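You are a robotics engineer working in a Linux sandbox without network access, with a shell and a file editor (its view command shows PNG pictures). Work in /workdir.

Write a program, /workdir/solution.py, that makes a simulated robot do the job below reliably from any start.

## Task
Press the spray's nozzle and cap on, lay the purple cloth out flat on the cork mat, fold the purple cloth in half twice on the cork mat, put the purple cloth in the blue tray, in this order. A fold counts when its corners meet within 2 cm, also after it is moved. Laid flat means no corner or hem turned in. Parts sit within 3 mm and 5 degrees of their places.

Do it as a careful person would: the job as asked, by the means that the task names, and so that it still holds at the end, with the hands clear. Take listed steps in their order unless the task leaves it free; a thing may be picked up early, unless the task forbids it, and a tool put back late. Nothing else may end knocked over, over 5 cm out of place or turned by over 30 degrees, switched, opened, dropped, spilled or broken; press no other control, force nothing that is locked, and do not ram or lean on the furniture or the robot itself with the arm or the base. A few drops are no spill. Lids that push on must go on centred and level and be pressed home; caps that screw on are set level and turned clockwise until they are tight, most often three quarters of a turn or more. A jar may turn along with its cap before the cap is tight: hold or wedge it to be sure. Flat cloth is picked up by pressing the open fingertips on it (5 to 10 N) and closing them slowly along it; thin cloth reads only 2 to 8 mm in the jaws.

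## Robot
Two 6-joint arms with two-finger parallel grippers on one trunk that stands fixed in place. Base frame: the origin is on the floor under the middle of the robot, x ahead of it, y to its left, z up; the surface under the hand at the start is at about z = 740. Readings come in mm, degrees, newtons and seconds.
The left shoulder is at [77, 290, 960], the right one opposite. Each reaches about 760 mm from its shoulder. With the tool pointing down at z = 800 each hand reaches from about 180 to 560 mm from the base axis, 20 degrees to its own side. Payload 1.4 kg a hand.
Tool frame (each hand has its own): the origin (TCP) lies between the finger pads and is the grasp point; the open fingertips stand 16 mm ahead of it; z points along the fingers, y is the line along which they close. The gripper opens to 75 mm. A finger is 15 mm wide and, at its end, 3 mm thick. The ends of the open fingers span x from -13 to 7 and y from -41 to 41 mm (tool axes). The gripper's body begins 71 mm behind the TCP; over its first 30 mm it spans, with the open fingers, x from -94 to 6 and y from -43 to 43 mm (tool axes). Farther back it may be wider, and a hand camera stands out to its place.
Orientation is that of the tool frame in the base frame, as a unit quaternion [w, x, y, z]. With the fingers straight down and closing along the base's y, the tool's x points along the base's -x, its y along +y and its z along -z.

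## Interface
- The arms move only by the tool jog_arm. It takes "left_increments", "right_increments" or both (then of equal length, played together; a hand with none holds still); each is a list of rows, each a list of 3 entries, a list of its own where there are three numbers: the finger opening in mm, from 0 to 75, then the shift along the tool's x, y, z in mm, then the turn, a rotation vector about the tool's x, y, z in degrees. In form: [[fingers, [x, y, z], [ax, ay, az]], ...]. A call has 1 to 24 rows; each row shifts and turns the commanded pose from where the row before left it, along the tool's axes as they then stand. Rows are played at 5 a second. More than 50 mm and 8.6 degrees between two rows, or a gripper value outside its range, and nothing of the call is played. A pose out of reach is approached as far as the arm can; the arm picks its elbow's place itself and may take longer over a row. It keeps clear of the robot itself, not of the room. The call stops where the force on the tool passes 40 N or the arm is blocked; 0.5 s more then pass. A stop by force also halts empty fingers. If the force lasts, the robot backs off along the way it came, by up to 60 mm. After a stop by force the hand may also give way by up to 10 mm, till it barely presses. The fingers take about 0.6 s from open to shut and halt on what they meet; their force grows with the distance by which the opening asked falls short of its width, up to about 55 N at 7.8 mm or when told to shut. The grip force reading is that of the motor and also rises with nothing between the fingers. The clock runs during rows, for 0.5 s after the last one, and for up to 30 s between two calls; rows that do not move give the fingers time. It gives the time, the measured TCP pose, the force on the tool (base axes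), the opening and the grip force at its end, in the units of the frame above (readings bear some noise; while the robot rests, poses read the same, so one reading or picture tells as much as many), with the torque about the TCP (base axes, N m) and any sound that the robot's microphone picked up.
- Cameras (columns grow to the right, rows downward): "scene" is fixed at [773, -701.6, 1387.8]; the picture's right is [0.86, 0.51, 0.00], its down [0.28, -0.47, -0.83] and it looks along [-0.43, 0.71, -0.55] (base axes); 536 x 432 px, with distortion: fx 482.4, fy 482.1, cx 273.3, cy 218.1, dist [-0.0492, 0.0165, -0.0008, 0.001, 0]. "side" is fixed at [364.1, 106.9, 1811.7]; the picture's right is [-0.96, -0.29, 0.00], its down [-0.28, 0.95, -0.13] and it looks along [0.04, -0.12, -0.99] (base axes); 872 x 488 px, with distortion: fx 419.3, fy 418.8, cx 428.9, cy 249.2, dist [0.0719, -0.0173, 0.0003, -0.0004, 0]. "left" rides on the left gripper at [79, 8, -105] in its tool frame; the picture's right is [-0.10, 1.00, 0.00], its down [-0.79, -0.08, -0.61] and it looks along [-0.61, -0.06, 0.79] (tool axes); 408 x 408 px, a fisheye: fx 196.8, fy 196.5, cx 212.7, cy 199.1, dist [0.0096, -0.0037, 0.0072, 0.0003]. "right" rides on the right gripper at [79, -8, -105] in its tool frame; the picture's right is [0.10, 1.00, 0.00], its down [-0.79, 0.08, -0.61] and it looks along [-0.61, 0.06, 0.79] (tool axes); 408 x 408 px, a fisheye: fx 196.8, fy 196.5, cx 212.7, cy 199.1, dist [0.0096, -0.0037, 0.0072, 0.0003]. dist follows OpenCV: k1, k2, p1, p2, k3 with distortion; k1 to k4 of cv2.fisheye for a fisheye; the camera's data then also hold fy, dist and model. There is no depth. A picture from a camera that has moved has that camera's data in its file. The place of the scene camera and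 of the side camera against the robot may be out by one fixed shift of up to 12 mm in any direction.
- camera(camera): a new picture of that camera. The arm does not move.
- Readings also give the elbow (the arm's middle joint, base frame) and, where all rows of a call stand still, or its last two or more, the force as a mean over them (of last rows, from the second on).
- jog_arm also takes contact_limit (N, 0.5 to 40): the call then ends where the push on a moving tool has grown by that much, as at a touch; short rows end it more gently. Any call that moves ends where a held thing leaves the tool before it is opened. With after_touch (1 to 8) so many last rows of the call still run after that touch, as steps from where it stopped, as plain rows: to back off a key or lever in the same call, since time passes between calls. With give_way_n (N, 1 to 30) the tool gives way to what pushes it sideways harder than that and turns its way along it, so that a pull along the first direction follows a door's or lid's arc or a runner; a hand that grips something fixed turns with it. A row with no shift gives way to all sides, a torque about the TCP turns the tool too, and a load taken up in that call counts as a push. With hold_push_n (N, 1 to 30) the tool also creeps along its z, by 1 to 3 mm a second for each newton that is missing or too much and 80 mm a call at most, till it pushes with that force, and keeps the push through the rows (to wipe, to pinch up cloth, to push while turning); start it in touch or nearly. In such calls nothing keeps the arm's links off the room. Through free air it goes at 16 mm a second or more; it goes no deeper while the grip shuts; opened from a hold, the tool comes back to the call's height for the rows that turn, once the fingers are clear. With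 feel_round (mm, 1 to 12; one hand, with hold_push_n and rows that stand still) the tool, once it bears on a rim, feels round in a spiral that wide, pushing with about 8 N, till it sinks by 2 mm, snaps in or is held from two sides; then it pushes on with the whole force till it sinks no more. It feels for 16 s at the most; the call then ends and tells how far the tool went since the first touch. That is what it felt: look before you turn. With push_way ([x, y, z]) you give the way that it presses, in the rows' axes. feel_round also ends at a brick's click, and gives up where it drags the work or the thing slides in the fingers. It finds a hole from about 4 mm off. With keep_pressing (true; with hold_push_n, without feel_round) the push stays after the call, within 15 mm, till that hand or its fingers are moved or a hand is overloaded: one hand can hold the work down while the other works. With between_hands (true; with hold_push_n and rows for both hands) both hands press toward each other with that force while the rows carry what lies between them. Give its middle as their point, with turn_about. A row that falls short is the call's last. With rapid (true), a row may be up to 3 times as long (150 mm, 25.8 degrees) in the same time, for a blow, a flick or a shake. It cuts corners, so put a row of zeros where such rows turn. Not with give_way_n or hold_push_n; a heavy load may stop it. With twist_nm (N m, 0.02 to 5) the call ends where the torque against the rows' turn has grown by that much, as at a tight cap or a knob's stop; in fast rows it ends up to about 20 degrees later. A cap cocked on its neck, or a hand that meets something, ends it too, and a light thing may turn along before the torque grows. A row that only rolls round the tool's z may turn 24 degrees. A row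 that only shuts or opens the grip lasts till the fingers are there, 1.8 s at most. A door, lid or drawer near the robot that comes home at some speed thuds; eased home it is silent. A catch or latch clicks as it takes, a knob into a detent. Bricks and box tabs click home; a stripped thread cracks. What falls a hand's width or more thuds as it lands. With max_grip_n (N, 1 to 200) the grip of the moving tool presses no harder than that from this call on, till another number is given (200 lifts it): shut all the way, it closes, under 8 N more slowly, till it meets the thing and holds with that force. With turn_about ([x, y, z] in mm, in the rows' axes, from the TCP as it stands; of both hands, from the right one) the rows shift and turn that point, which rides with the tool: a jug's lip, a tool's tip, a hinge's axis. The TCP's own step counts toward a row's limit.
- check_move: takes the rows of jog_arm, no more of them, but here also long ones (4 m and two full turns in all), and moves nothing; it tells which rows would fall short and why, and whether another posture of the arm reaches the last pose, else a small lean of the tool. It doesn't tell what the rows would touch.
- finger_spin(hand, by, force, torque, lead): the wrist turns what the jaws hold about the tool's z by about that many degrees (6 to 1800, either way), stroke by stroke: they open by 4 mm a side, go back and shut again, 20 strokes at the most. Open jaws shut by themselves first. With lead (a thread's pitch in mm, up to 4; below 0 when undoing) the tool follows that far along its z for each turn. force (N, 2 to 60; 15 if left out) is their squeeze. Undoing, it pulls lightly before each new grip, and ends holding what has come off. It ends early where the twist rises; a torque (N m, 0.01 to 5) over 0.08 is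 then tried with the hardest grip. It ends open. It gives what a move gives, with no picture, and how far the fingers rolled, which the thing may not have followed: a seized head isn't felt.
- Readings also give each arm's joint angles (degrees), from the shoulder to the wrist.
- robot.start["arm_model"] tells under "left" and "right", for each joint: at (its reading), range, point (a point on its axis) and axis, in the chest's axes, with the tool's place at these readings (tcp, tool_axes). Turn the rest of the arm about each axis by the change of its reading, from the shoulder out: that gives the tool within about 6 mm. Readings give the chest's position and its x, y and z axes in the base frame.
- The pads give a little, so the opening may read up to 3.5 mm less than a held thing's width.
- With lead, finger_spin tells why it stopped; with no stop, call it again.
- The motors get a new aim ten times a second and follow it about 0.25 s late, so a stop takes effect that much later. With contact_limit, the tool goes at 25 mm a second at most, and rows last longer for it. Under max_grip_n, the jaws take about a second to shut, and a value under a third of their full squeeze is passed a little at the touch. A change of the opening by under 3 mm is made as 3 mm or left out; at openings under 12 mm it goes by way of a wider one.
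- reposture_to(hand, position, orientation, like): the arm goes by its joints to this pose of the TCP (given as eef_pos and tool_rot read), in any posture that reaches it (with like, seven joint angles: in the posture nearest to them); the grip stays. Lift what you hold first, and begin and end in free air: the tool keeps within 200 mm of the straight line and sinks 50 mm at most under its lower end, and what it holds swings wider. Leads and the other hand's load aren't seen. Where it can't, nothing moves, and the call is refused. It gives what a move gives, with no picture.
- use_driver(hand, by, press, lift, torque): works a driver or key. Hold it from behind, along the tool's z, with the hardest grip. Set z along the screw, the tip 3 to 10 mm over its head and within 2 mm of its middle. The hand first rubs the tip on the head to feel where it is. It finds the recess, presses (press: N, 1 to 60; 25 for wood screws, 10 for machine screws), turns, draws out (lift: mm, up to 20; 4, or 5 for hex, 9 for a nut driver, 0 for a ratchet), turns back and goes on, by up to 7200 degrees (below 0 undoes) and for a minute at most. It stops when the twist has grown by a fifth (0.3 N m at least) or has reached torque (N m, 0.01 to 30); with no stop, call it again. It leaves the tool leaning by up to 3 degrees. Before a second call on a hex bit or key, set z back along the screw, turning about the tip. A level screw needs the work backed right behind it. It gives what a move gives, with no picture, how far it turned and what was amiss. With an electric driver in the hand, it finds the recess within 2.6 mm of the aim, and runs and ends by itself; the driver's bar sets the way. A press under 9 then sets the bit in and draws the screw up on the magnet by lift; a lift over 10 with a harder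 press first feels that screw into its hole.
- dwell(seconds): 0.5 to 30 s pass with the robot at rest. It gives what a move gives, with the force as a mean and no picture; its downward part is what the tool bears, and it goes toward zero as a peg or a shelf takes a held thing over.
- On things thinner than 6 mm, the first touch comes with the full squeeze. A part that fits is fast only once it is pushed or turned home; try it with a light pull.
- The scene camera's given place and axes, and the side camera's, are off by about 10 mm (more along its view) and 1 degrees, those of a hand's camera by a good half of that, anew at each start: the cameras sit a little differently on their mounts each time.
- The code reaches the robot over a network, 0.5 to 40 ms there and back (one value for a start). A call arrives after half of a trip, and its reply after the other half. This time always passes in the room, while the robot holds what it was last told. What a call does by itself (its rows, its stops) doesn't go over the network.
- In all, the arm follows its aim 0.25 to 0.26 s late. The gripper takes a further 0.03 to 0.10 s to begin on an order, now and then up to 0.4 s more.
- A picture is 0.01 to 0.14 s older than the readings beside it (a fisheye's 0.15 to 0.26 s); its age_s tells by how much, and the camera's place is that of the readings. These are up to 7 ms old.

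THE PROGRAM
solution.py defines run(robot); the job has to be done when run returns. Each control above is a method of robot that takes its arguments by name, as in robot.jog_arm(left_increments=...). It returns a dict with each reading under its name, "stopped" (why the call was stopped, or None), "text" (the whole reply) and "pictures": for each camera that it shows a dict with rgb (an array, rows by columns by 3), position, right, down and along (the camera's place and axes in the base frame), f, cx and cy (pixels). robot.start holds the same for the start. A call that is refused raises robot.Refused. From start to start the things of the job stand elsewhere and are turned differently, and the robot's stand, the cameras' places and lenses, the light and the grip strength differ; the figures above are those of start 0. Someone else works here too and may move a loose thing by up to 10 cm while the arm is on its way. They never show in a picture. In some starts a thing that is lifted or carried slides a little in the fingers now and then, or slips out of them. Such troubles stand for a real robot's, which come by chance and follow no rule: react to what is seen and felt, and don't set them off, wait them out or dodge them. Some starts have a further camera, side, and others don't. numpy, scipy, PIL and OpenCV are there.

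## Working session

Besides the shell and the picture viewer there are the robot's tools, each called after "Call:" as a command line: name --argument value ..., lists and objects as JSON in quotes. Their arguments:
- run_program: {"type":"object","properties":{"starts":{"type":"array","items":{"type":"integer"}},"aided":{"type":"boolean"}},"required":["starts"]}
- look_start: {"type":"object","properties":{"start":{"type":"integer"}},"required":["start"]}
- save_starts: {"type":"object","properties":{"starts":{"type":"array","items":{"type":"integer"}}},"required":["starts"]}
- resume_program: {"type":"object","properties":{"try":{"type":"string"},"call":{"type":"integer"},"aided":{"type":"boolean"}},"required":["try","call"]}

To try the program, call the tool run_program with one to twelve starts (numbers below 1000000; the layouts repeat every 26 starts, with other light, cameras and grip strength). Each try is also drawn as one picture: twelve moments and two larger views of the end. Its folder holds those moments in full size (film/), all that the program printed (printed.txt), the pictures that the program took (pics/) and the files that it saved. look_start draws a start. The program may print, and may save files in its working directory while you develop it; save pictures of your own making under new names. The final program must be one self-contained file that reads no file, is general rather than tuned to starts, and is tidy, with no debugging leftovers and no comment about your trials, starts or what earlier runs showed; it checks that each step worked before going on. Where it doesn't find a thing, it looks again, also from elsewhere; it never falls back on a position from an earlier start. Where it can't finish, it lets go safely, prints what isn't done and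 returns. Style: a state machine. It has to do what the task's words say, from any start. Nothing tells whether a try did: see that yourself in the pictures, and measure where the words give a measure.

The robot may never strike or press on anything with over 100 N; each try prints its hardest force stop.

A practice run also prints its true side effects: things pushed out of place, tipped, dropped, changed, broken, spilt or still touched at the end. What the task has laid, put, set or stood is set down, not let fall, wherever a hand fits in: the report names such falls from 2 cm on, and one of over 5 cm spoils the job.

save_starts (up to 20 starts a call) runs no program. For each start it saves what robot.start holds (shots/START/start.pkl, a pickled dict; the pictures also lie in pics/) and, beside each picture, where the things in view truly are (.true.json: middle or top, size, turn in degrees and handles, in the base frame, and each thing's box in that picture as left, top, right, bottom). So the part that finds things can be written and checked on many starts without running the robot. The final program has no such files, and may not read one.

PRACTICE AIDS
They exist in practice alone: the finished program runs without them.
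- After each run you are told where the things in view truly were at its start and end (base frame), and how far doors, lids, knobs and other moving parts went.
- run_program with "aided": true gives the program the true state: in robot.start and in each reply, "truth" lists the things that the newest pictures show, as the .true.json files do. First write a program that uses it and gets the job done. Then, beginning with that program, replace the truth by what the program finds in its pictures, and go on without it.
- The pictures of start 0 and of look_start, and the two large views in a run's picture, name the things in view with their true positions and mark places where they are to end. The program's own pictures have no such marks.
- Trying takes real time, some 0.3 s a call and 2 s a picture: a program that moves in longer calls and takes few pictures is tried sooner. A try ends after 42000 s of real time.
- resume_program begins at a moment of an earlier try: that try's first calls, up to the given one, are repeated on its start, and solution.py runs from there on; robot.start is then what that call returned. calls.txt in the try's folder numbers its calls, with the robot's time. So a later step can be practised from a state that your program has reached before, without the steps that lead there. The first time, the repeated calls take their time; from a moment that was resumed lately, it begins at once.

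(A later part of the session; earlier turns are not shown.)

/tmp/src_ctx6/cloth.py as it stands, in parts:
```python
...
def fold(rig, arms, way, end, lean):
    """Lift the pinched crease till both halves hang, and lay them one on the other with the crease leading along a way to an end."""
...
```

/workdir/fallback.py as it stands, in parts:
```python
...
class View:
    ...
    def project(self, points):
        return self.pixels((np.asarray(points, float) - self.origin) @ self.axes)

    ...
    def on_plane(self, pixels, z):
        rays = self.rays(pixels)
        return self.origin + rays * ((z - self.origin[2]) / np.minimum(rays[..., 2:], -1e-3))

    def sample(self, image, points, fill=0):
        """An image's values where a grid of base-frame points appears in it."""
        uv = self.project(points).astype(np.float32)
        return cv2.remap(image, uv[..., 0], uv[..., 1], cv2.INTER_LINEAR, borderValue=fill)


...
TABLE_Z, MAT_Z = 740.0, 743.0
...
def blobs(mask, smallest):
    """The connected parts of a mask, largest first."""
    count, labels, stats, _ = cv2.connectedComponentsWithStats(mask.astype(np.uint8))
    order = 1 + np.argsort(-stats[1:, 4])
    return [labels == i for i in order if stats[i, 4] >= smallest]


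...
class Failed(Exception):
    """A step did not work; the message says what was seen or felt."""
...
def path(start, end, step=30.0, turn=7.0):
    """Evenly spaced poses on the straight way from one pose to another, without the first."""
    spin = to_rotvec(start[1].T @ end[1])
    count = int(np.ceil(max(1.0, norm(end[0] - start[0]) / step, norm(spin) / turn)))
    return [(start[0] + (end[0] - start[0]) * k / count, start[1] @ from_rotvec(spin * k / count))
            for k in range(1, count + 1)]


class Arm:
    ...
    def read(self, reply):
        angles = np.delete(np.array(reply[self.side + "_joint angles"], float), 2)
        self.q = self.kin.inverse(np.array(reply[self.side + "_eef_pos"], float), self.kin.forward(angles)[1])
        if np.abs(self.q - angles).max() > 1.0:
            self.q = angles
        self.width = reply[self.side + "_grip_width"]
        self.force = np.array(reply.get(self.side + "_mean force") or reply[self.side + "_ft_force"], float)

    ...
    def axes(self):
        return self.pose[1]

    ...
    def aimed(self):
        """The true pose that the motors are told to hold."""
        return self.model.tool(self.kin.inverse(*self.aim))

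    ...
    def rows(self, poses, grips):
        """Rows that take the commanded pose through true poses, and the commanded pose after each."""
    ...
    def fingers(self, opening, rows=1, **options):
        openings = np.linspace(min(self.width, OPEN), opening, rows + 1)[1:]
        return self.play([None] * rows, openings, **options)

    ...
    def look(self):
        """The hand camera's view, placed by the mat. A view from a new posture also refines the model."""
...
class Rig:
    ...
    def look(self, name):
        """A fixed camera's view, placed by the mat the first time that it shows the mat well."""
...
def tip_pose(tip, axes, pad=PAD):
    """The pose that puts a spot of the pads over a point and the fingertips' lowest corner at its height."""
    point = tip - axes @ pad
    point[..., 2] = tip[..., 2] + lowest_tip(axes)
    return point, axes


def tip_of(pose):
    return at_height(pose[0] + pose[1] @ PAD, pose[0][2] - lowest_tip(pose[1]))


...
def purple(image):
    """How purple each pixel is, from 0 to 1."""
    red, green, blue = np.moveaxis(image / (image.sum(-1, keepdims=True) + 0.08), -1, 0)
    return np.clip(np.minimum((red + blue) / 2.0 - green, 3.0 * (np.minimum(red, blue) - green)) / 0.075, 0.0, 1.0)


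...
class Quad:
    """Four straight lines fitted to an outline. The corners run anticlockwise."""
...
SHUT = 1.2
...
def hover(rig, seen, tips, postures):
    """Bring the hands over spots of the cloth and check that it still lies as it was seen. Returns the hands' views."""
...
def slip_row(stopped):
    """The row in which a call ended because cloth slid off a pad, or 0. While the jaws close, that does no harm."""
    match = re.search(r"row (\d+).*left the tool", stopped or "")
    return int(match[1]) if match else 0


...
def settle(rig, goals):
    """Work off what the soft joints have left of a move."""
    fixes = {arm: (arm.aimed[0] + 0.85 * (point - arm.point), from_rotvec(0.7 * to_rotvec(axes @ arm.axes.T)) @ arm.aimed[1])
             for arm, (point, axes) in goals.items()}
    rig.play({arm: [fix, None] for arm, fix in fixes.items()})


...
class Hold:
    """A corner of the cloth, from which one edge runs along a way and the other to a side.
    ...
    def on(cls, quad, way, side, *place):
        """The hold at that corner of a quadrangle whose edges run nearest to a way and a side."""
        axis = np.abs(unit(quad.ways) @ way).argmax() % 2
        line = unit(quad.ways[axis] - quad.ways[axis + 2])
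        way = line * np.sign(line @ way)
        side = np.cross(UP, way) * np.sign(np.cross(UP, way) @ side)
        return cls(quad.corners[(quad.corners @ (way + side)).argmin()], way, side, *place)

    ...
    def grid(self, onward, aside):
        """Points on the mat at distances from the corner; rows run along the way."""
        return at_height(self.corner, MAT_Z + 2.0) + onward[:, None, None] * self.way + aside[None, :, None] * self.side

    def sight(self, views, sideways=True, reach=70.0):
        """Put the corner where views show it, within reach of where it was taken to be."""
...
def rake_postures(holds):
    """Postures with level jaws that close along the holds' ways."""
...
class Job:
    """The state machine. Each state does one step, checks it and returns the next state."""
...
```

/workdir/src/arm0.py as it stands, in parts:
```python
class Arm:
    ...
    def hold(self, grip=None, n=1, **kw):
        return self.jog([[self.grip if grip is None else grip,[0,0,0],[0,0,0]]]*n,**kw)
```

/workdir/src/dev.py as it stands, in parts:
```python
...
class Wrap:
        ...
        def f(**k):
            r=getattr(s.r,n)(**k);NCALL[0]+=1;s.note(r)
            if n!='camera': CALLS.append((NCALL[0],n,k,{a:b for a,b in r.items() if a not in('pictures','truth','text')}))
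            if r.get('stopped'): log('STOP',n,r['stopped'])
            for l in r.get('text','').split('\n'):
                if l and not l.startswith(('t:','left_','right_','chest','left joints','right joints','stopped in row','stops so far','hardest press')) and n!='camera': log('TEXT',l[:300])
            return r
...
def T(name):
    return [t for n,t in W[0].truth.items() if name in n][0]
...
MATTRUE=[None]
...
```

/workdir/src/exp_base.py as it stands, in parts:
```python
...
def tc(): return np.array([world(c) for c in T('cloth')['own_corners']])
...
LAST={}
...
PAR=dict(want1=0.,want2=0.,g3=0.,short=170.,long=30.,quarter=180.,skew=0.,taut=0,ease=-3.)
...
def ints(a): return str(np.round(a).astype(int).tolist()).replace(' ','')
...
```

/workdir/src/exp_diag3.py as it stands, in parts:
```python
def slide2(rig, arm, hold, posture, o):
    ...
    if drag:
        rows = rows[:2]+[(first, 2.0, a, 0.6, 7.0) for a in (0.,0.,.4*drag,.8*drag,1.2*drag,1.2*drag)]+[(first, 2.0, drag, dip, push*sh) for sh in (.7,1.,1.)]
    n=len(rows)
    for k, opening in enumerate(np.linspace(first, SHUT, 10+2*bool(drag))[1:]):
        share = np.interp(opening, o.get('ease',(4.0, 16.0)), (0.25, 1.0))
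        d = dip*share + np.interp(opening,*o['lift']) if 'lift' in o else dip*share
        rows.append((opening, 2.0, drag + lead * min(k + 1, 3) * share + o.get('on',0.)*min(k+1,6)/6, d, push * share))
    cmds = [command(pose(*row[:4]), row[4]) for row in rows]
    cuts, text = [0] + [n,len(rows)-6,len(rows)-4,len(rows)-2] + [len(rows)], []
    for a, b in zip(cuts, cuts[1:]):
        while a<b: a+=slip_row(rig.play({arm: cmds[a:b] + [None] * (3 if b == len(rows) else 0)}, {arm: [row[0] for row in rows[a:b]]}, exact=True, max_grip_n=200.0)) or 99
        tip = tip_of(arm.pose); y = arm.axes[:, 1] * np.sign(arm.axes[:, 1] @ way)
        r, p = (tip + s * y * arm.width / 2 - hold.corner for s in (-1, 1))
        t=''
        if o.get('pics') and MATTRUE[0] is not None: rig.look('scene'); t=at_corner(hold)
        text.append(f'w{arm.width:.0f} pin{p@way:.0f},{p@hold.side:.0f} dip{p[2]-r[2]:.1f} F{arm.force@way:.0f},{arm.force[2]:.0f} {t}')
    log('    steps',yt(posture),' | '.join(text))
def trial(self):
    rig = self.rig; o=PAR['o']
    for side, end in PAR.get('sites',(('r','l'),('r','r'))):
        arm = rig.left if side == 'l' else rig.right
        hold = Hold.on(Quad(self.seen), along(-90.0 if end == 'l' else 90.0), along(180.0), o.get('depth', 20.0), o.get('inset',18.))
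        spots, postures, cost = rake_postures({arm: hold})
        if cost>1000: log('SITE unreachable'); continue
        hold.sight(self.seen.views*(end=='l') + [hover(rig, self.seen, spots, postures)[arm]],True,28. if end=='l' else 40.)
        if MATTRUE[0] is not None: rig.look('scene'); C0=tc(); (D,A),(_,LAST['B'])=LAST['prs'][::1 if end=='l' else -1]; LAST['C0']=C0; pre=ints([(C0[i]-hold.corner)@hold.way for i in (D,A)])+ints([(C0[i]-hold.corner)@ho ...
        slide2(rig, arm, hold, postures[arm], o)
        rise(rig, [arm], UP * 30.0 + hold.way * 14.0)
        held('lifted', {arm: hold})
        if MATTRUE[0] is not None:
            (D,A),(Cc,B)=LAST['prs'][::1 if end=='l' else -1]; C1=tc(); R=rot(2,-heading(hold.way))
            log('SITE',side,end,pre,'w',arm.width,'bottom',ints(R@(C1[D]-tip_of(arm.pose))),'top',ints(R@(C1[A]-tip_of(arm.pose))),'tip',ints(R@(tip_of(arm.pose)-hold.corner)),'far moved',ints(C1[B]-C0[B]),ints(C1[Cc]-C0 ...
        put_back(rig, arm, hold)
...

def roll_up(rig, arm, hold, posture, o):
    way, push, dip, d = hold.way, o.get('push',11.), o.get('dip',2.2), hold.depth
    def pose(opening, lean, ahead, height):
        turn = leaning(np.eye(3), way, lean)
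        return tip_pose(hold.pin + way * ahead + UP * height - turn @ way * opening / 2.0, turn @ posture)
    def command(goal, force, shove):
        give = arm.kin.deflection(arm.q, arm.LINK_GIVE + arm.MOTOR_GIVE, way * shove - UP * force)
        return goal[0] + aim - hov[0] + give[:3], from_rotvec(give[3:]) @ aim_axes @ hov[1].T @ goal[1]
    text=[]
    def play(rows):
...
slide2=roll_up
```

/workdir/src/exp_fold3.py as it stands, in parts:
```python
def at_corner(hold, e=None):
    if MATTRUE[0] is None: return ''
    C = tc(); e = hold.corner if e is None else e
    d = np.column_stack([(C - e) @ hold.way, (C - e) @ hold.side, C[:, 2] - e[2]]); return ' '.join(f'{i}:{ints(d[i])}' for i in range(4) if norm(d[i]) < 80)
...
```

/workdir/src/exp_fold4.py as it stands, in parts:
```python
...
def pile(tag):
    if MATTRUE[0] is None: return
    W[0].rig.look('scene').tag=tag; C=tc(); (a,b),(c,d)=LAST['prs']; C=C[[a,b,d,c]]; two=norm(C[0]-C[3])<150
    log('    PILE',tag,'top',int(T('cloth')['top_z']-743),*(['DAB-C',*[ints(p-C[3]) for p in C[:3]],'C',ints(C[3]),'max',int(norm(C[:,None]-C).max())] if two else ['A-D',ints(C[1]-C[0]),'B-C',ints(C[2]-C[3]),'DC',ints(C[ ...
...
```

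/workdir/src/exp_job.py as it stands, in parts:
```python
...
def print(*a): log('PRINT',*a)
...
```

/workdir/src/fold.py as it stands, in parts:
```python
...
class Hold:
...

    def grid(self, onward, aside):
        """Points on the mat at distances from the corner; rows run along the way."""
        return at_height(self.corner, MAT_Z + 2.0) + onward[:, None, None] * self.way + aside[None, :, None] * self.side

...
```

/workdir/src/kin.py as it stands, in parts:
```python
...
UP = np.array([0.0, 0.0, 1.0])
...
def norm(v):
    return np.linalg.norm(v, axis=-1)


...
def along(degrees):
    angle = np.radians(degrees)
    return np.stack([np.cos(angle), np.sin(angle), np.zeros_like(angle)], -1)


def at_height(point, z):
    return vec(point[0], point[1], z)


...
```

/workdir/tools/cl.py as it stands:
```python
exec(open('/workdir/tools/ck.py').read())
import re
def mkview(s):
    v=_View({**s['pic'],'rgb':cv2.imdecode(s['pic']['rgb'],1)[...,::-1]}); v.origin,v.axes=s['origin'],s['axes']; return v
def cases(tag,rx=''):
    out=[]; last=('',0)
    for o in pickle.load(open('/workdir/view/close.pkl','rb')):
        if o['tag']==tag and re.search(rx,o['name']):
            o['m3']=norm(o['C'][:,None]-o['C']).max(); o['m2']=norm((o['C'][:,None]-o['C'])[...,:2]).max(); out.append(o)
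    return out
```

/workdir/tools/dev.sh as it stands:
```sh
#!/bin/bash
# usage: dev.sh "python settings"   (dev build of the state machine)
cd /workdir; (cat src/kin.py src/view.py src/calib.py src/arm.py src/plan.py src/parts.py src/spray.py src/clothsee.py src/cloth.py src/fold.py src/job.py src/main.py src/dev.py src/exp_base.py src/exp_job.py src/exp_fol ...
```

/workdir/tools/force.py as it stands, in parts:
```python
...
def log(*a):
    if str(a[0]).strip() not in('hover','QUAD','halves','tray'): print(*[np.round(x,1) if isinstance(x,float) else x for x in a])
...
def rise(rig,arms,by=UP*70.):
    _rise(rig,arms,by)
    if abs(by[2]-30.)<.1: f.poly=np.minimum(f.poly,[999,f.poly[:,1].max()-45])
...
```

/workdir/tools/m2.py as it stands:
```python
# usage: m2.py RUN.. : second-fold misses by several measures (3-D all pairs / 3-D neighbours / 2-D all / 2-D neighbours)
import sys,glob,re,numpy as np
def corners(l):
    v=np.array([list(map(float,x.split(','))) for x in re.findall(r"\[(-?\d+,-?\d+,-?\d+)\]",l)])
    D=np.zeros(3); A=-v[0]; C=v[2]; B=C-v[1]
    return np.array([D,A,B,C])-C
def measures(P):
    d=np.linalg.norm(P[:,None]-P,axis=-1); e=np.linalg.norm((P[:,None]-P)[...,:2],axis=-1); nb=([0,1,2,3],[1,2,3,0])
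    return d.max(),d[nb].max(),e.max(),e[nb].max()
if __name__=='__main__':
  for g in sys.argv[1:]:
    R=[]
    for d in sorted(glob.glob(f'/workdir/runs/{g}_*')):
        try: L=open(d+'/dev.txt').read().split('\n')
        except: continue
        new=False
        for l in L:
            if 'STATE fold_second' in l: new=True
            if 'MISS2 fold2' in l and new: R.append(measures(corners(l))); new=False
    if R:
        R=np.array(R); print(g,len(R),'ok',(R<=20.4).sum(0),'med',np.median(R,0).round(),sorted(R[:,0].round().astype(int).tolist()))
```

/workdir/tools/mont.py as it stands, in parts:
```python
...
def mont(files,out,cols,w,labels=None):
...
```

View /workdir/view/a.png

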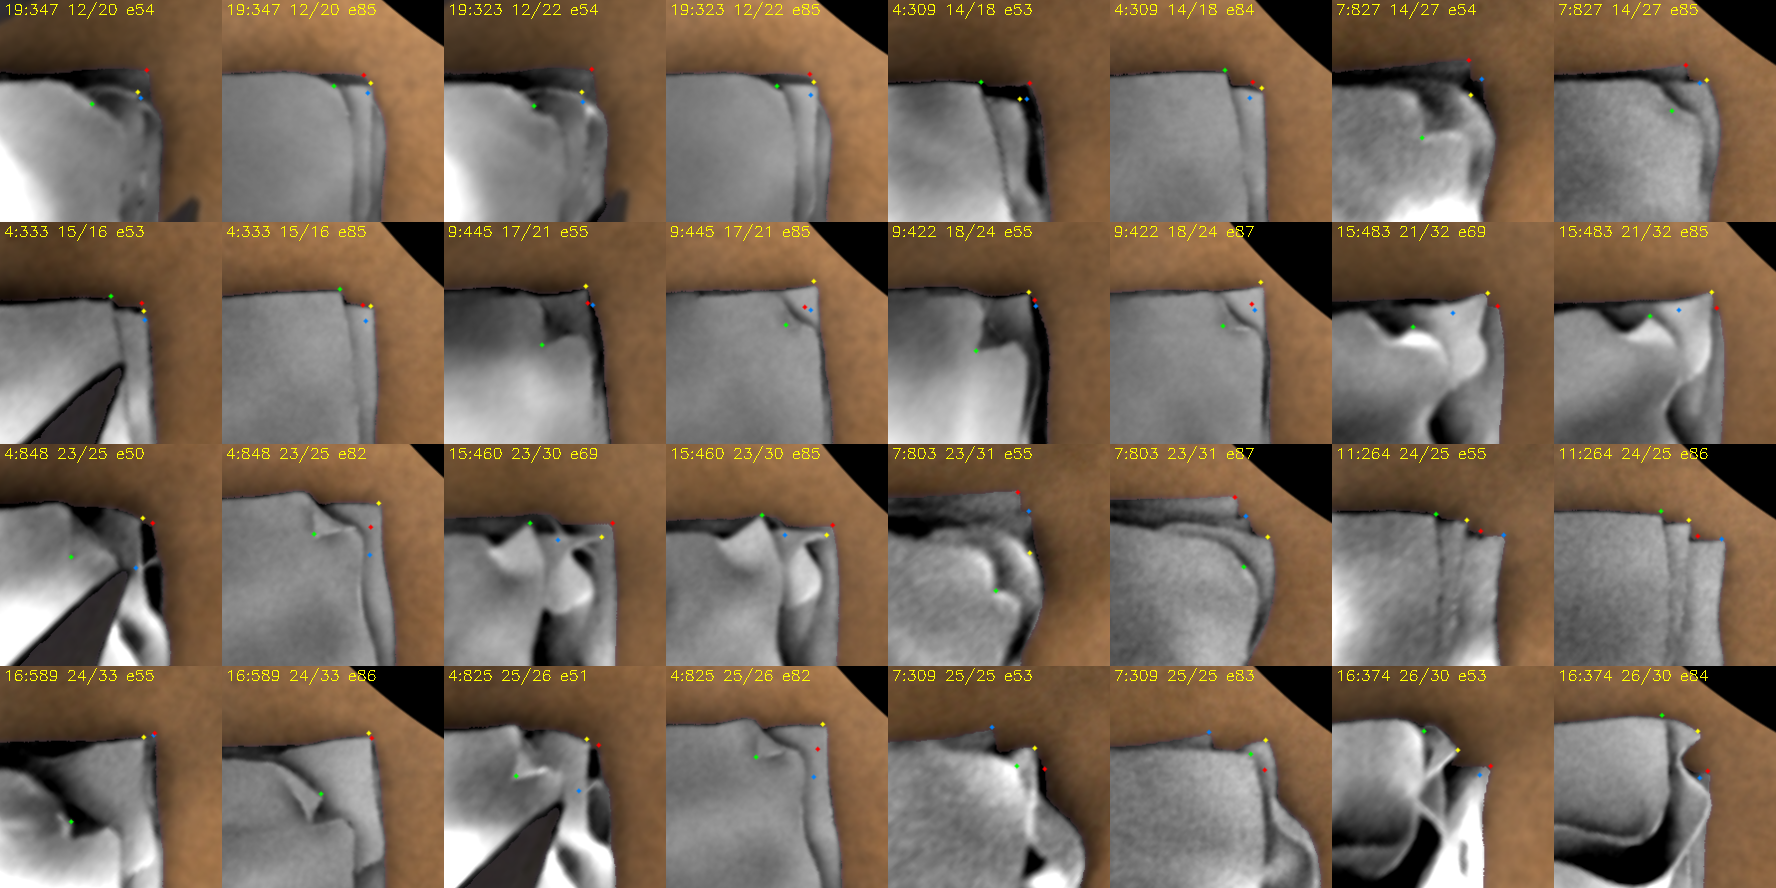

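```bash
cd /workdir && python3 - <<'E'
s=open('src/exp_diag3.py').read()
s=s[:s.index('def roll_up')]
s=s.replace("        rise(rig, [arm], UP * 30.0 + hold.way * 14.0)\n","        regrip(rig, arm, hold, postures[arm], o)\n        rise(rig, [arm], UP * 30.0 + hold.way * 14.0)\n")
s=s.replace("cuts, text = [0] + [n,len(rows)-6,len(rows)-4,len(rows)-2] + [len(rows)], []","cuts, text = [0,len(rows)], []")
s+='''
def regrip(rig, arm, hold, posture, o):
    text=[]
    def tell():
        tip=tip_of(arm.pose)-hold.corner; t=''
        if MATTRUE[0] is not None: rig.look('scene'); t=at_corner(hold)+' B'+ints((tc()-LAST['C0'])[LAST['B']][:2])
        text.append(f'w{arm.width:.1f} tip{tip@hold.way:.0f},{tip@hold.side:.0f},{tip[2]:.0f} {t}')
    base=at_height(tip_of(arm.pose),MAT_Z)
    def pose(ahead,h): return tip_pose(base+hold.way*ahead+UP*h,posture)
    h,a,w=o.get('h',18.),o.get('a',5.),o.get('w',9.)
    rig.play({arm: path(arm.pose,pose(a,h),10.)+[None]}); settle(rig,{arm:pose(a,h)}); tell()
    off=arm.aimed[0]-pose(a,h)[0]; axes=arm.aimed[1]
    def go(rows):
        cmds=[(pose(*r[1:])[0]+off,axes) for r in rows]; k=0
        while k<len(rows): k+=slip_row(rig.play({arm:cmds[k:]},{arm:[r[0] for r in rows[k:]]},exact=True)) or 99
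        tell()
    b=a+o.get('b',4.)
    go([(SHUT,a,h-5),(SHUT,a+1,h-8),(w,b,h-12),(w,b,3.),(w,b,1.)])
    go([(SHUT,b+o.get('c',2.),2.)]*3)
    log('    regrip',' | '.join(text))
'''
open('src/exp_diag3.py','w').write(s)
E
echo "NOSPRAY=1;TMAX=2000;NOREC=1;FORCE='trial';PAR['o']=dict(depth=20.,inset=18.,pics=1,on=4.)" > /tmp/fl; EXTRA=src/exp_diag3.py tools/dev.sh "$(cat /tmp/fl)" && cat tools/force.py | head -30 | cut -c1-200; cat tools/last.sh
```

```text
# usage: force.py layout state flat|strip|stripx|quarter [PAR overrides]  : one state against the fake robot
exec(open('/workdir/tools/fake.py').read())
import sys
print=builtins.print
def log(*a):
    if str(a[0]).strip() not in('hover','QUAD','halves','tray'): print(*[np.round(x,1) if isinstance(x,float) else x for x in a])
def rel(tag,arms,way,wish): print('   ',tag,int(angle_between(arms[0].axes,wish)),end='')
def show(*a): pass
def spy(t): pass
def mark(*a): pass
def rect(c,hx,hy,yaw=0): return (np.array([[hx,hy],[-hx,hy],[-hx,-hy],[hx,-hy]])@rot(2,yaw)[:2,:2].T+c[:2])
_held=held
def held(t,holds):
    _held(t,holds)
    if t=='pulled': f.poly=f.poly+[-(max(f.poly[:,0].max()+m[0]-max(m[0]-30.,PAR['far']),0)-12),0]
    if t=='lifted': pass
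_rise=rise
def rise(rig,arms,by=UP*70.):
    _rise(rig,arms,by)
    if abs(by[2]-30.)<.1: f.poly=np.minimum(f.poly,[999,f.poly[:,1].max()-45])
if len(sys.argv)>4: PAR.update(eval(sys.argv[4]))
for n in map(int,sys.argv[1].split(',')):
    f,job=make(n,[[0,0]]*4); rig=job.rig; m=rig.mat.centre; print('=====',n,m)
    f.poly=dict(flat=rect(work_place(rig)-m,148,148,2),strip=rect(np.clip(vec(460.,-70.,743.)-m,[-8,10,0],[8,10,0]),148,73,-28),s52=rect(vec(452.,-27.,743.)-m,148,73,-28),stripy=rect(vec(max(m[0]-18,P
      quarter=rect(vec(max(m[0]-18,PAR['far'])-74-m[0],work_place(rig)[1]-m[1]-73,0),73,73,0))[sys.argv[3]]
    job.rig.tray=Tray(m+[195,330,0],0.); job.seen=survey(rig); job.held_last=[c.point for c in job.seen.corners if (c.point-job.seen.centre)[0]*int(os.environ.get('HELD',0))>0]; [step(getattr(job,n)) 
#!/bin/bash
cd /workdir; date +%T; for d in $(ls -d runs/* | tail -${1:-1}); do grep -hE "${2:-VARIANT|steps|SITE|FAILED|Error}" $d/dev.txt | cut -c7-${3:-420}; done
```

Call:
resume_program --try "116_start37" --call 208 --aided true

```text
start 37: the program ran to its end; ended at 342 s after 51 calls; force stops 0; side effects: none; picture: runs/137_start37/film.png
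truly, at the start (base frame, mm): screen spray bottle middle [593.0, -276.0, 797.0], turned 165.0 degrees; black spray nozzle middle [410.0, -289.0, 748.0], turned -45.0 degrees; teal spray cap middle [365.0, -291.0, 753.0], turned 80.0 degrees; purple cloth middle [426.0, 292.0, 759.0], its own corners [[509.0, 292.0, 741.0], [466.0, 216.0, 741.0], [358.0, 305.0, 741.0], [449.0, 390.0, 741.0]], 27% lying open; cork mat top [488.0, -20.0, 743.0], turned -90.0 degrees; blue tray top [683.0, 310.0, 744.0], turned -90.0 degrees; new display middle [441.0, -406.0, 755.0], turned -90.0 degrees; cracked display middle [508.0, -557.0, 775.0], turned -90.0 degrees; blue keypad cover middle [508.0, -583.0, 777.0], turned -90.0 degrees; small parts board middle [513.0, -406.0, 746.0], turned -90.0 degrees
truly, at the end (base frame, mm): screen spray bottle middle [593.0, -276.0, 797.0], turned 165.0 degrees; black spray nozzle middle [410.0, -289.0, 748.0], turned -45.0 degrees; teal spray cap middle [365.0, -291.0, 753.0], turned 80.0 degrees; purple cloth middle [426.0, 4.0, 746.0], its own corners [[496.0, 150.0, 755.0], [496.0, -141.0, 753.0], [490.0, -140.0, 753.0], [491.0, 150.0, 750.0]], 50% lying open; cork mat top [488.0, -20.0, 743.0], turned -90.0 degrees; blue tray top [683.0, 310.0, 744.0], turned -90.0 degrees; new display middle [441.0, -406.0, 755.0], turned -90.0 degrees; small parts board middle [513.0, -406.0, 746.0], turned -90.0 degrees; cracked display middle [508.0, -557.0, 775.0], turned -90.0 degrees
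```

```bash
cd /workdir && tools/last.sh 1 'steps|regrip|SITE|put|FAILED|Error' 400
```

```text
23:01:00
    steps (2, 40) w3 pin16,11 dip-0.0 F-4,6 0:[12,1,22] 3:[11,7,13]
    regrip w2.5 tip20,11,17 0:[18,2,35] 3:[18,8,26] B[2,4] | w9.0 tip25,12,4 0:[26,5,36] 3:[21,14,17] B[2,4] | w2.5 tip25,11,4 0:[23,4,36] 3:[22,14,16] B[2,4]
SITE r l [0,-1][7,1][1,2] w 2.3 bottom [-3,-2,11] top [-1,8,30] tip [37,-10,33] far moved [2,4,0] [-1,1,0]
    put r w23.9 (1, 40, 1) 0:[-7,-6,17] 3:[-6,-3,9]
    steps (2, 12) w2 pin22,22 dip0.0 F-3,10 1:[20,4,14] 2:[20,15,11]
    regrip w2.3 tip27,23,18 1:[27,6,29] 2:[27,17,25] B[0,0] | w8.7 tip29,24,5 1:[26,10,25] 2:[27,18,20] B[0,0] | w2.5 tip31,26,6 1:[32,12,27] 2:[31,20,20] B[0,0]
SITE r r [3,0][8,1][3,3] w 2.5 bottom [0,-5,14] top [1,-13,21] tip [46,25,32] far moved [0,0,0] [0,0,0]
    put r w24.2 (2, 11, 0) 1:[-4,-3,10] 2:[-3,3,10]
```

```bash
cd /workdir && grep -H PILE runs/12[0-9]_*/dev.txt | sed -E 's/runs.//; s/.dev.txt:\[[0-9]+\] +PILE//' | cut -c1-130 | head -30; grep -h "MISS2" runs/119_start{7,9,19,4,15,16}/dev.txt | cut -c1-140 | sed -E "s/ +MISS2 fold2//; s/'//g"
```

```text
120_start45 unironed top 19 A-D [14,-5,0] B-C [10,1,18] DC [474,107,744] [455,-182,744]
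120_start45 pressed top 27 A-D [16,-6,0] B-C [10,1,18] DC [490,103,744] [465,-185,744]
120_start45 ironed top 33 A-D [16,-6,0] B-C [10,1,18] DC [490,103,744] [465,-185,744]
120_start45 unironed top 29 DAB-C [22,16,8] [54,2,5] [20,-6,6] C [465,-181,744] max 54
120_start45 pressed top 26 DAB-C [25,8,5] [52,-11,3] [17,-12,6] C [456,-196,744] max 53
120_start45 ironed top 26 DAB-C [25,7,5] [51,-12,3] [17,-12,6] C [456,-196,744] max 52
121_start45 unironed top 19 A-D [14,-5,0] B-C [10,1,18] DC [474,107,744] [455,-182,744]
121_start45 pressed top 18 A-D [14,-5,0] B-C [12,2,17] DC [474,107,744] [455,-182,744]
121_start45 ironed top 18 A-D [14,-5,0] B-C [12,2,17] DC [474,107,744] [455,-182,744]
122_start45 unironed top 19 A-D [14,-5,0] B-C [10,1,18] DC [474,107,744] [455,-182,744]
122_start45 pressed top 19 A-D [14,-5,0] B-C [10,1,18] DC [474,107,744] [455,-182,744]
122_start45 ironed top 19 A-D [14,-5,0] B-C [10,1,18] DC [474,107,744] [455,-182,744]
[306] max 25 first [[-5,5,2], [-14,-21,3]] second [[-6,-4,-10], [3,22,-11]]
[484] max 39 first [[12,33,-17], [-6,-19,-4]] second [[-15,-16,-3], [3,36,-16]]
[508] max 41 first [[17,33,-17], [-8,-19,-3]] second [[-17,-14,-1], [8,38,-15]]
[800] max 31 first [[-9,8,5], [7,4,0]] second [[23,4,-21], [7,8,-16]]
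[824] max 27 first [[-9,11,8], [7,5,0]] second [[14,-3,-23], [-2,3,-15]]
[201] max 35 first [[17,24,-1], [8,0,-3]] second [[-24,-16,0], [-15,8,2]]
[224] max 37 first [[18,20,-1], [9,-1,-2]] second [[-27,-12,2], [-18,9,3]]
[419] max 23 first [[-14,12,10], [2,1,-1]] second [[6,-9,-21], [-10,2,-10]]
[442] max 20 first [[-14,9,11], [1,2,0]] second [[4,-6,-19], [-11,1,-8]]
[320] max 21 first [[-1,12,7], [7,1,-9]] second [[3,-10,-19], [-5,1,-3]]
[344] max 20 first [[-1,12,6], [6,2,-8]] second [[3,-9,-18], [-4,1,-4]]
[306] max 18 first [[6,12,1], [6,-1,0]] second [[-5,-9,-12], [-5,4,-11]]
[330] max 16 first [[6,11,1], [6,1,0]] second [[-6,-8,-6], [-6,2,-5]]
[475] max 44 first [[7,23,11], [-12,-16,-5]] second [[2,0,-11], [21,39,5]]
[822] max 25 first [[-11,22,2], [8,-1,-13]] second [[1,-20,-16], [-18,3,-1]]
[845] max 25 first [[-10,21,4], [8,0,-12]] second [[0,-18,-18], [-18,3,-2]]
[457] max 30 first [[7,21,10], [3,-16,-13]] second [[-4,-23,-19], [0,14,4]]
[480] max 31 first [[-7,19,18], [0,-13,-11]] second [[1,-21,-24], [-6,11,5]]
[371] max 30 first [[5,12,-2], [2,-3,-2]] second [[-21,-16,-15], [-18,-1,-15]]
[395] max 27 first [[9,14,-3], [3,-3,-2]] second [[-22,-13,-7], [-16,4,-8]]
[562] max 36 first [[-23,16,16], [1,1,-2]] second [[23,-16,-24], [-1,-1,-6]]
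[586] max 32 first [[-19,15,16], [0,0,-1]] second [[17,-16,-23], [-2,-1,-6]]
```

```bash
cd /workdir && cat >> src/exp_diag3.py <<'E'
def trial2(self):
    rig=self.rig; arm=rig.right; o=PAR['o']
    hold = Hold.on(Quad(self.seen), along(90.0), along(180.0), 20., 12.)
    spots, postures, cost = rake_postures({arm: hold})
    hold.sight([hover(rig, self.seen, spots, postures)[arm]],True,40.)
    slide2(rig, arm, hold, postures[arm], o); P=postures[arm]; (C,B)=LAST['prs'][1]
    def tell(t): rig.look('scene'); tip=tip_of(arm.pose)-hold.corner; log('SITE',t,f'tip{tip@hold.way:.0f},{tip@hold.side:.0f},{tip[2]:.0f} F{arm.force[2]:.0f}',at_corner(hold))
    def to(p,h,grip=None): rig.play({arm:path(arm.aimed,tip_pose(at_height(p,MAT_Z+h),P),10.)+[None]},None if grip is None else {arm:[grip]})
    to(hold.pin+hold.way*22.,14.); arm.fingers(14.,2); to(hold.pin+hold.way*22.,45.); tell('stood')
    to(hold.pin+hold.way*40.,45.,0.); to(hold.pin+hold.way*40.,12.); to(hold.pin-hold.way*30.,12.); to(hold.pin-hold.way*30.,45.); tell('swept')
    for secs in (.5,8.):
        to(hold.pin+hold.way*30.,45.); to(hold.pin+hold.way*30.,12.); p=hold.corner+hold.way*9.+hold.side*9.; to(p,10.); settle(rig,{arm:tip_pose(p+UP*10.,P)}); tell('over')
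        arm.play([None]*5,hold_push_n=8.,push_way=(arm.axes.T@-UP).tolist(),keep_pressing=True); rig.robot.dwell(seconds=secs); tell('pressing')
        rise(rig,[arm],UP*40.); tell('pressed')
Job.trial2=trial2
E
echo "NOSPRAY=1;TMAX=2000;NOREC=1;FORCE='trial2';PAR['o']=dict(pics=1,on=4.)" > /tmp/fl; EXTRA=src/exp_diag3.py tools/dev.sh "$(cat /tmp/fl)" && echo ok; sed -n 1,100p src/dev.py | cut -c1-220
```

```text
ok
import time,types,pickle,os,io,builtins,traceback
np.set_printoptions(precision=1,suppress=True,linewidth=160)
_log=open('dev.txt','w')
NCALL=[0];CALLS=[]
def log(*a):
    builtins.print(f'[{NCALL[0]}]',*[np.round(x,2) if isinstance(x,float) else x for x in a],file=_log,flush=True)
class Wrap:
    def __init__(s,robot): s.r=robot;s.start=robot.start;s.Refused=robot.Refused;s.truth={};s.note(robot.start);s.pics=[];s.rig=None
    def note(s,r):
        for t in r.get('truth') or []:
            if 'centre' in t or t['name'] not in s.truth: s.truth[t['name']]=t
    def __getattr__(s,n):
        def f(**k):
            r=getattr(s.r,n)(**k);NCALL[0]+=1;s.note(r)
            if n!='camera': CALLS.append((NCALL[0],n,k,{a:b for a,b in r.items() if a not in('pictures','truth','text')}))
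            if r.get('stopped'): log('STOP',n,r['stopped'])
            for l in r.get('text','').split('\n'):
                if l and not l.startswith(('t:','left_','right_','chest','left joints','right joints','stopped in row','stops so far','hardest press')) and n!='camera': log('TEXT',l[:300])
            return r
        return f
SHOTS=[]
_View=View
class View(_View):
    def __init__(s,p):
        super().__init__(p); s.pic=p; s.n=NCALL[0]; s.tag=''
        w=W[0]
        if w is not None:
            s.truth=dict(w.truth)
            if w.rig is not None and w.rig.mat is not None: s.arms={a.side:(a.pose,a.width,a.q,a.model.camera_mount()) for a in w.rig.arms}
        SHOTS.append(s)
        if len(SHOTS)>12: SHOTS[-12]=types.SimpleNamespace(**{k:v for k,v in SHOTS[-12].__dict__.items() if k!='image' and (k!='pic' or SHOTS[-12].tag or globals().get('ALLSHOTS'))})
W=[None]
def dump():
    rig=W[0].rig
    for s in SHOTS:
        if hasattr(s,'pic') and s.pic['rgb'].ndim==3:
            s.pic=dict(s.pic,rgb=cv2.imencode('.png' if s.fisheye and not s.tag.startswith(('corner','survey_look')) else '.jpg',np.ascontiguousarray(s.pic['rgb'][...,::-1]))[1].ravel())
    pickle.dump(({a:b for a,b in W[0].start.items() if a not in('pictures','truth','text')},CALLS),open('calls.pkl','wb'))
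    pickle.dump(dict(mat=(rig.mat.centre,rig.mat.axes) if rig and rig.mat else None,shots=[{k:v for k,v in s.__dict__.items() if k in('pic','n','tag','truth','arms','origin','axes','mount')} for s in SHOTS if s.tag or gl
def T(name):
    return [t for n,t in W[0].truth.items() if name in n][0]
def world(p):
    m=W[0].rig.mat
    return m.centre+(np.array(p,float)-MATTRUE[0])@m.axes.T
MATTRUE=[None]
class _P(pickle.Pickler):
    def persistent_id(s,o): return 'robot' if o is W[0] else None
    def reducer_override(s,o):
        if isinstance(o,type) and globals().get(o.__name__) is o and o.__name__ in MINE: return _cls,(o.__name__,)
        return NotImplemented
def _cls(n): return globals()[n]
def _enc(o,seen):
    if o is W[0]: return ('@robot',)
    if isinstance(o,type): return ('@cls',o.__name__)
    if type(o).__name__ in MINE:
        if id(o) in seen: return ('@ref',id(o))
        seen.add(id(o)); return ('@obj',type(o).__name__,id(o),_enc({k:v for k,v in o.__dict__.items() if k not in('reply','pic','truth','seen','arms0','recheck')},seen))
    if isinstance(o,dict): return ('@dict',[(_enc(k,seen),_enc(v,seen)) for k,v in o.items()])
    if isinstance(o,list): return [_enc(v,seen) for v in o]
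    if isinstance(o,tuple): return ('@tup',[_enc(v,seen) for v in o])
    return o
def _dec(o,seen):
    if isinstance(o,list): return [_dec(v,seen) for v in o]
    if isinstance(o,tuple):
        if o[0]=='@robot': return W[0]
        if o[0]=='@cls': return globals()[o[1]]
        if o[0]=='@ref': return seen[o[1]]
        if o[0]=='@tup': return tuple(_dec(v,seen) for v in o[1])
        if o[0]=='@dict': return {_dec(k,seen):_dec(v,seen) for k,v in o[1]}
        x=seen[o[2]]=object.__new__(globals()[o[1]]);x.__dict__.update(_dec(o[3],seen));return x
    return o
class _Mine:
    def __contains__(s,n): return isinstance(globals().get(n),type) and getattr(globals()[n],'__module__','')==Rig.__module__ and n!='Wrap'
MINE=_Mine()
def checkpoint(name,extra=None):
    rig=W[0].rig
    rig.left.play([None])
    W[0].truth['@last']={k:v for k,v in LAST.items() if k in('prs','before')}
    pickle.dump((_enc((rig,extra),set()),NCALL[0],MATTRUE[0],W[0].truth),open(f'ck_{rig.reply["t"]:.1f}.pkl','wb'))
    log('CHECKPOINT',name,'t',rig.reply['t'],'call',NCALL[0])
def begin(robot):
    W[0]=w=Wrap(robot)
    if robot.start['t']>0:
        import glob
        fs=sorted(glob.glob(f'/workdir/runs/*/ck_{robot.start["t"]:.1f}.pkl'))
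        for f in fs[::-1]:
            st,NCALL[0],MATTRUE[0],tr=pickle.load(open(f,'rb'))
            rig,extra=_dec(st,{})
            if norm(rig.right.kin.forward(rig.right.q)[0]-robot.start['right_eef_pos'])<1.5: break
        else: raise SystemExit('no checkpoint '+str(fs))
        w.truth={**tr,**w.truth};LAST.update(tr.get('@last',{}));w.rig=rig;[a.resync(False) for a in rig.arms];rig.reply=robot.start
        return rig,extra
    if 'cork mat' in w.truth: MATTRUE[0]=np.array(w.truth['cork mat']['top'])
    return None,None
def run(robot):
    rig,extra=begin(robot)
    try: experiment(W[0],rig,extra)
    except Exception:
        log(traceback.format_exc()); builtins.print('EXC',traceback.format_exc()[-100:])
    finally: dump()
```

Call:
resume_program --try "116_start37" --call 208 --aided true

```text
start 37: the program ran to its end; ended at 345 s after 43 calls; force stops 0; side effects: none; picture: runs/138_start37/film.png
truly, at the start (base frame, mm): screen spray bottle middle [593.0, -276.0, 797.0], turned 165.0 degrees; black spray nozzle middle [410.0, -289.0, 748.0], turned -45.0 degrees; teal spray cap middle [365.0, -291.0, 753.0], turned 80.0 degrees; purple cloth middle [426.0, 292.0, 759.0], its own corners [[509.0, 292.0, 741.0], [466.0, 216.0, 741.0], [358.0, 305.0, 741.0], [449.0, 390.0, 741.0]], 27% lying open; cork mat top [488.0, -20.0, 743.0], turned -90.0 degrees; blue tray top [683.0, 310.0, 744.0], turned -90.0 degrees; new display middle [441.0, -406.0, 755.0], turned -90.0 degrees; cracked display middle [508.0, -557.0, 775.0], turned -90.0 degrees; blue keypad cover middle [508.0, -583.0, 777.0], turned -90.0 degrees; small parts board middle [513.0, -406.0, 746.0], turned -90.0 degrees
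truly, at the end (base frame, mm): screen spray bottle middle [593.0, -276.0, 797.0], turned 165.0 degrees; black spray nozzle middle [410.0, -289.0, 748.0], turned -45.0 degrees; teal spray cap middle [365.0, -291.0, 753.0], turned 80.0 degrees; purple cloth middle [413.0, -1.0, 746.0], its own corners [[482.0, 150.0, 745.0], [488.0, -146.0, 746.0], [487.0, -137.0, 745.0], [476.0, 149.0, 744.0]], 50% lying open; cork mat top [488.0, -20.0, 743.0], turned -90.0 degrees; blue tray top [683.0, 310.0, 744.0], turned -90.0 degrees; new display middle [441.0, -406.0, 755.0], turned -90.0 degrees; small parts board middle [513.0, -406.0, 746.0], turned -90.0 degrees; cracked display middle [508.0, -557.0, 775.0], turned -90.0 degrees
```

```bash
cd /workdir && tools/last.sh 1 'steps|regrip|SITE|put|FAILED|Error' 400
```

```text
23:03:25
    steps (2, 12) w2 pin20,15 dip0.0 F-3,11 1:[18,13,3] 2:[11,3,1]
SITE stood tip43,13,41 F0 1:[16,2,4] 2:[21,-1,4]
SITE swept tip-11,12,42 F-1 1:[4,5,3] 2:[11,1,3]
SITE over tip9,9,9 F-1 1:[4,2,1] 2:[11,1,1]
SITE pressing tip9,8,1 F3 1:[4,0,3] 2:[11,1,0]
SITE pressed tip10,4,34 F-1 1:[4,0,4] 2:[11,1,3]
SITE over tip10,10,9 F-1 1:[1,0,3] 2:[9,1,3]
SITE pressing tip10,9,1 F4 1:[1,-1,4] 2:[9,1,0]
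SITE pressed tip11,5,34 F-0 1:[1,0,3] 2:[10,1,2]
```

```bash
cd /workdir && cat > /tmp/h2.py <<'E'
import sys,glob,re,numpy as np
sys.path.insert(0,'/workdir/tools')
from m2 import corners,measures
def cs(l): return {int(i):np.array(eval(v),float) for i,v in re.findall(r'(\d):(\[[^\]]*\])',l)}
R=[];F=[]
for g in ('114','116','117','118','119'):
    for d in sorted(glob.glob(f'/workdir/runs/{g}_*')):
        try: L=open(d+'/dev.txt').read().split('\n')
        except: continue
        new=False; st=''; kind=''; n1=False
        for l in L:
            if 'STATE' in l: st=l.split()[2]
            if 'STATE fold_first' in l: n1=True
            if ' chooseR ' in l: kind='R'
            if ' choose ' in l: kind='p'
            if re.search(r' laid -?1.0',l): kind+='<' if ' laid -1' in l else '>'
            if 'MISS1' in l:
                (D,A),(C,B)=eval(re.search(r'MISS1 (\S+)',l)[1]); m1=np.array([eval(x) for x in re.findall(r"\[(-?\d+,-?\d+,-?\d+)\]",l)],float)
                if n1: F.append((kind,m1)); n1=False
            if st=='take_end' and '  corner' in l: cor=cs(l)
            if st=='take_end' and ' lifted r' in l: lift=cs(l)
            if 'STATE fold_second' in l: new=True
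            if 'MISS2 fold2' in l and new:
                P=corners(l); new=False
                if D in cor and D in lift and A in lift: R.append((kind,cor[D][2],lift[D][2],lift[A][2],*measures(P)[[0,2]] if 0 else (measures(P)[0],measures(P)[2]),np.linalg.norm(P[0]-P[1]),P[0][2]))
K=np.array([r[0] for r in R]); X=np.array([r[1:] for r in R])
for k in sorted(set(K)):
    x=X[K==k]; m=np.array([f[1] for f in F if f[0]==k]); e=np.linalg.norm(m[...,:2],axis=-1).max(1)
    print(k,len(x),'Dz',np.sort(x[:,0]).astype(int),'rode',(x[:,1]>5).mean().round(2),'med',np.median(x,0).round(),'| fold1',len(m),'<=16',(e<=16).mean().round(2),'med',np.median(m,0).tolist())
for lo,hi in((-30,3),(3,9),(9,15),(15,40)):
    k=(X[:,2]-X[:,1]>=lo)&(X[:,2]-X[:,1]<hi); print('A-D tab',lo,hi,k.sum(),np.median(X[k],0).round(),np.sort(X[k,4]).astype(int))
for lo,hi in((-30,3),(3,40)):
    k=(X[:,1]>=lo)&(X[:,1]<hi); print('D tab',lo,hi,k.sum(),np.median(X[k],0).round(),np.sort(X[k,5]).astype(int))
E
sed -i 's/\*measures(P)\[\[0,2\]\] if 0 else (measures(P)\[0\],measures(P)\[2\])/measures(P)[0],measures(P)[2]/' /tmp/h2.py; python3 /tmp/h2.py
```

```text
R< 35 Dz [ 1  1  1  1  1  1  1  1  1  1  1  1  1  1  4  4  5  5  5  6  6  6  7  7
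  7  7  8  8  8 10 10 11 12 15 16] rode 0.57 med [ 5.  7. 12. 30. 26. 20. 12.] | fold1 65 <=16 0.48 med [[-5.0, 8.0, -4.0], [1.0, 1.0, -5.0]]
R> 20 Dz [ 1  1  1  1  1  1  1  1  1  1  1  1  2  3  5  5  6  7  8 13] rode 0.25 med [ 1.  0. 12. 33. 29. 23. 12.] | fold1 45 <=16 0.4 med [[-3.0, 7.0, -5.0], [3.0, 1.0, -5.0]]
p> 6 Dz [1 1 1 1 2 9] rode 0.33 med [ 1.  2. 17. 32. 28. 25. 14.] | fold1 12 <=16 0.5 med [[-2.0, 3.5, -6.0], [10.0, 5.0, -0.5]]
A-D tab -30 3 16 [ 8. 11.  6. 30. 29. 15. 10.] [  9  13  15  17  17  18  27  28  28  29  32  40  46  60 131 151]
A-D tab 3 9 18 [ 4.  8. 12. 27. 26. 16. 12.] [ 10  12  16  18  19  19  23  25  26  26  26  26  28  29  38  44  57 137]
A-D tab 9 15 12 [ 1. -0. 12. 33. 30. 25. 14.] [18 20 20 21 25 30 30 36 37 44 50 67]
A-D tab 15 40 15 [ 1. -2. 17. 36. 29. 25. 15.] [ 18  22  23  24  24  27  29  29  30  35  36  36  40  42 232]
D tab -30 3 30 [ 1. -2. 13. 32. 29. 24. 16.] [ 7 10 11 13 15 16 16 17 17 19 19 20 22 23 23 23 24 24 24 25 26 27 29 31
 32 32 33 33 41 67]
D tab 3 40 30 [ 6. 12. 12. 28. 26. 16. 12.] [  5   6   7   7   8  10  11  12  13  13  13  13  13  15  15  16  17  18
  19  19  20  22  25  26  28  32  39 125 132 136]
```

```bash
cd /workdir; cat > src/pile.py <<'E'


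# ---------------------------------------------------------------- judging a fold

def line_filters(across=1.2, length=4.0):
    """Filters that answer to thin dark lines of every direction."""
    x, y = np.mgrid[-10:11, -10:11]
    filters = []
    for cos, sin, _ in along(np.arange(0.0, 180.0, 15.0)):
        a, b = (x * cos + y * sin) / across, (y * cos - x * sin) / length
        bell = np.exp(-(a ** 2 + b ** 2) / 2.0)
        kernel = (a ** 2 - np.average(a ** 2, weights=bell)) * bell
        filters.append(kernel / kernel[kernel > 0.0].sum())
    return filters


def layer_edges(view, grid):
    """On a grid of 1 mm: where a view shows cloth, and how plainly it shows the dark line that the edge of a layer makes."""
    cloth = ndimage.binary_opening(view.sample(purple(view.image), grid) > 0.5)
    inner = ndimage.binary_erosion(cloth, iterations=2, border_value=1)
    shade = np.log(view.sample(view.image.sum(-1), grid) + 0.05)
    shade = shade[tuple(ndimage.distance_transform_edt(~inner, return_distances=False, return_indices=True))]
    answers = np.array([cv2.filter2D(shade, -1, kernel) for kernel in line_filters()])
    grain = 1.48 * np.median(np.abs(answers[:, inner])) if inner.any() else 0.0
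    return cloth, inner * answers.max(0) / np.hypot(PAR['k'] * grain, PAR['floor'])


class Pile:
    """Corners that lie on each other, as a close view shows them: the outline's outermost points and the top layer's corner."""

    def __init__(self, view, hold, z):
        steps = np.arange(-35.0, 110.0)
        self.cloth, self.edges = layer_edges(view, at_height(hold.grid(steps, steps), z))
        patches = blobs(self.cloth, 3000)
        if not patches:
            raise Failed("the cloth's corners are not to be seen")
        cells = np.argwhere(patches[0])
        tip = cells[cells.sum(1).argmin()]
        cells = cells[norm(cells - tip) < PAR['near']]
        self.points = [cells[(cells @ way[:2]).argmin()] for way in along(np.array(PAR['fan']))]
        seed = np.min(self.points, axis=0) + PAR['seed']
        ways = -along(np.arange(5.0, 86.0, 2.0))[:, :2]
        rays = seed + ways[:, None] * np.arange(0.0, 80.0, 0.5)[:, None]
        stops = ndimage.map_coordinates(np.maximum(self.edges, 2.0 * ~patches[0]), np.moveaxis(rays, -1, 0), order=1, cval=2.0) > 1.0
        self.rim = seed + ways * 0.5 * ndimage.median_filter(stops.argmax(1), 7, mode="nearest")[:, None]
        depth = self.rim.sum(1)
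        self.points.append(self.rim[depth < depth.min() + 2.0].mean(0))
        self.points = np.array(self.points)
        self.spread = norm(self.points[:, None] - self.points).max()
E
cat > tools/pv.py <<'E'
# usage: pv.py tag [regex] : verifier overlays; env SEL, VIEWS, PAR
exec(open('/workdir/tools/cl.py').read()); exec(open('/workdir/src/pile.py').read())
PAR.update(k=4.,floor=.015,near=45.,fan=(20.,45.,70.),seed=40.); PAR.update(eval('dict('+os.environ.get('PAR','')+')'))
ims=[];lab=[]
K=sorted(cases(sys.argv[1],*sys.argv[2:]),key=lambda o:o['m2'])
class Q: pass
for o in eval('K'+os.environ.get('SEL','')):
    q=Q(); q.corners=o['quad']; q.ways=np.roll(q.corners,-1,0)-q.corners; h=Hold.on(q,along(90.),along(180.),0.); res=[]
    for k in eval(os.environ.get('VIEWS','1,0')):
        if k>=len(o['views']): continue
        v=mkview(o['views'][k]); z=750.; p=Pile(v,h,z); res.append(round(p.spread))
        steps=np.arange(-35.,55.,.4); P=at_height(h.grid(steps,steps),z)
        im=v.sample(v.image,P)[...,::-1]*190; pur=v.sample(purple(v.image),P)>.5
        g=im.sum(-1); m=np.median(g[pur]); im[pur]=np.clip(128+(g[pur]/m-1)*260,0,255)[:,None]; im=np.uint8(np.clip(im,0,255)).copy()
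        px=lambda c:(int(c[1]/.4),int(c[0]/.4))
        for c in p.rim: cv2.circle(im,px(c),0,(255,0,255),-1)
        for c in p.points: cv2.circle(im,px(c),5,(255,255,255),1)
        for w,col in zip(v.on_plane(v.project(o['C']),z)-h.corner,[(0,255,0),(0,255,255),(255,128,0),(0,0,255)]): cv2.circle(im,px((w@h.way+35,w@h.side+35)),2,col,-1)
        ims.append(im); lab.append(f"{o['name'][4:]} {o['m2']:.0f}/{o['m3']:.0f} >{p.spread:.0f}")
    print(f"{o['m2']:.0f}/{o['m3']:.0f}>{res}".replace(' ',''),end=' ')
mont(ims,'view/a.png',8,225,lab)
E
grep -n "def along" -A4 src/kin.py; VIEWS=1, tools/py tools/pv.py fold2
```

```text
59:def along(degrees):
60-    angle = np.radians(degrees)
61-    return np.stack([np.cos(angle), np.sin(angle), np.zeros_like(angle)], -1)
62-
63-Traceback (most recent call last):
  File "<string>", line 65, in at_height
  File "<string>", line 16, in vec
ValueError: setting an array element with a sequence. The requested array has an inhomogeneous shape after 1 dimensions. The detected shape was (3,) + inhomogeneous part.
```

```bash
cd /workdir && python3 - <<'E'
s=open('src/fold.py').read()
s=s.replace('''    def grid(self, onward, aside):
        """Points on the mat at distances from the corner; rows run along the way."""
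        return at_height(self.corner, MAT_Z + 2.0) +''','''    def grid(self, onward, aside, z=MAT_Z + 2.0):
        """Points at distances from the corner; rows run along the way."""
        return at_height(self.corner, z) +''')
open('src/fold.py','w').write(s)
s=open('src/pile.py').read().replace("at_height(hold.grid(steps, steps), z)","hold.grid(steps, steps, z)"); open('src/pile.py','w').write(s)
s=open('tools/pv.py').read().replace("at_height(h.grid(steps,steps),z)","h.grid(steps,steps,z)"); open('tools/pv.py','w').write(s)
E
tools/dev.sh "TMAX=10"; VIEWS=1, tools/py tools/pv.py fold2
```

```text
12/20>[12] 12/22>[14] 14/18>[16] 14/27>[17] 15/16>[14] 17/21>[13] 18/24>[13] 21/32>[23] 23/25>[14] 23/30>[22] 23/31>[24] 24/25>[25] 24/33>[33] 25/26>[17] 25/25>[9] 26/30>[49] 27/27>[29] 27/27>[41] 28/29>[31] 28/37>[48] 30/40>[40] 31/33>[32] 36/36>[31] 36/40>[40] 37/37>[31] 38/38>[27] 39/42>[40] 40/40>[33] 41/41>[27] 44/45>[44] 51/52>[56] 51/52>[56] 
```

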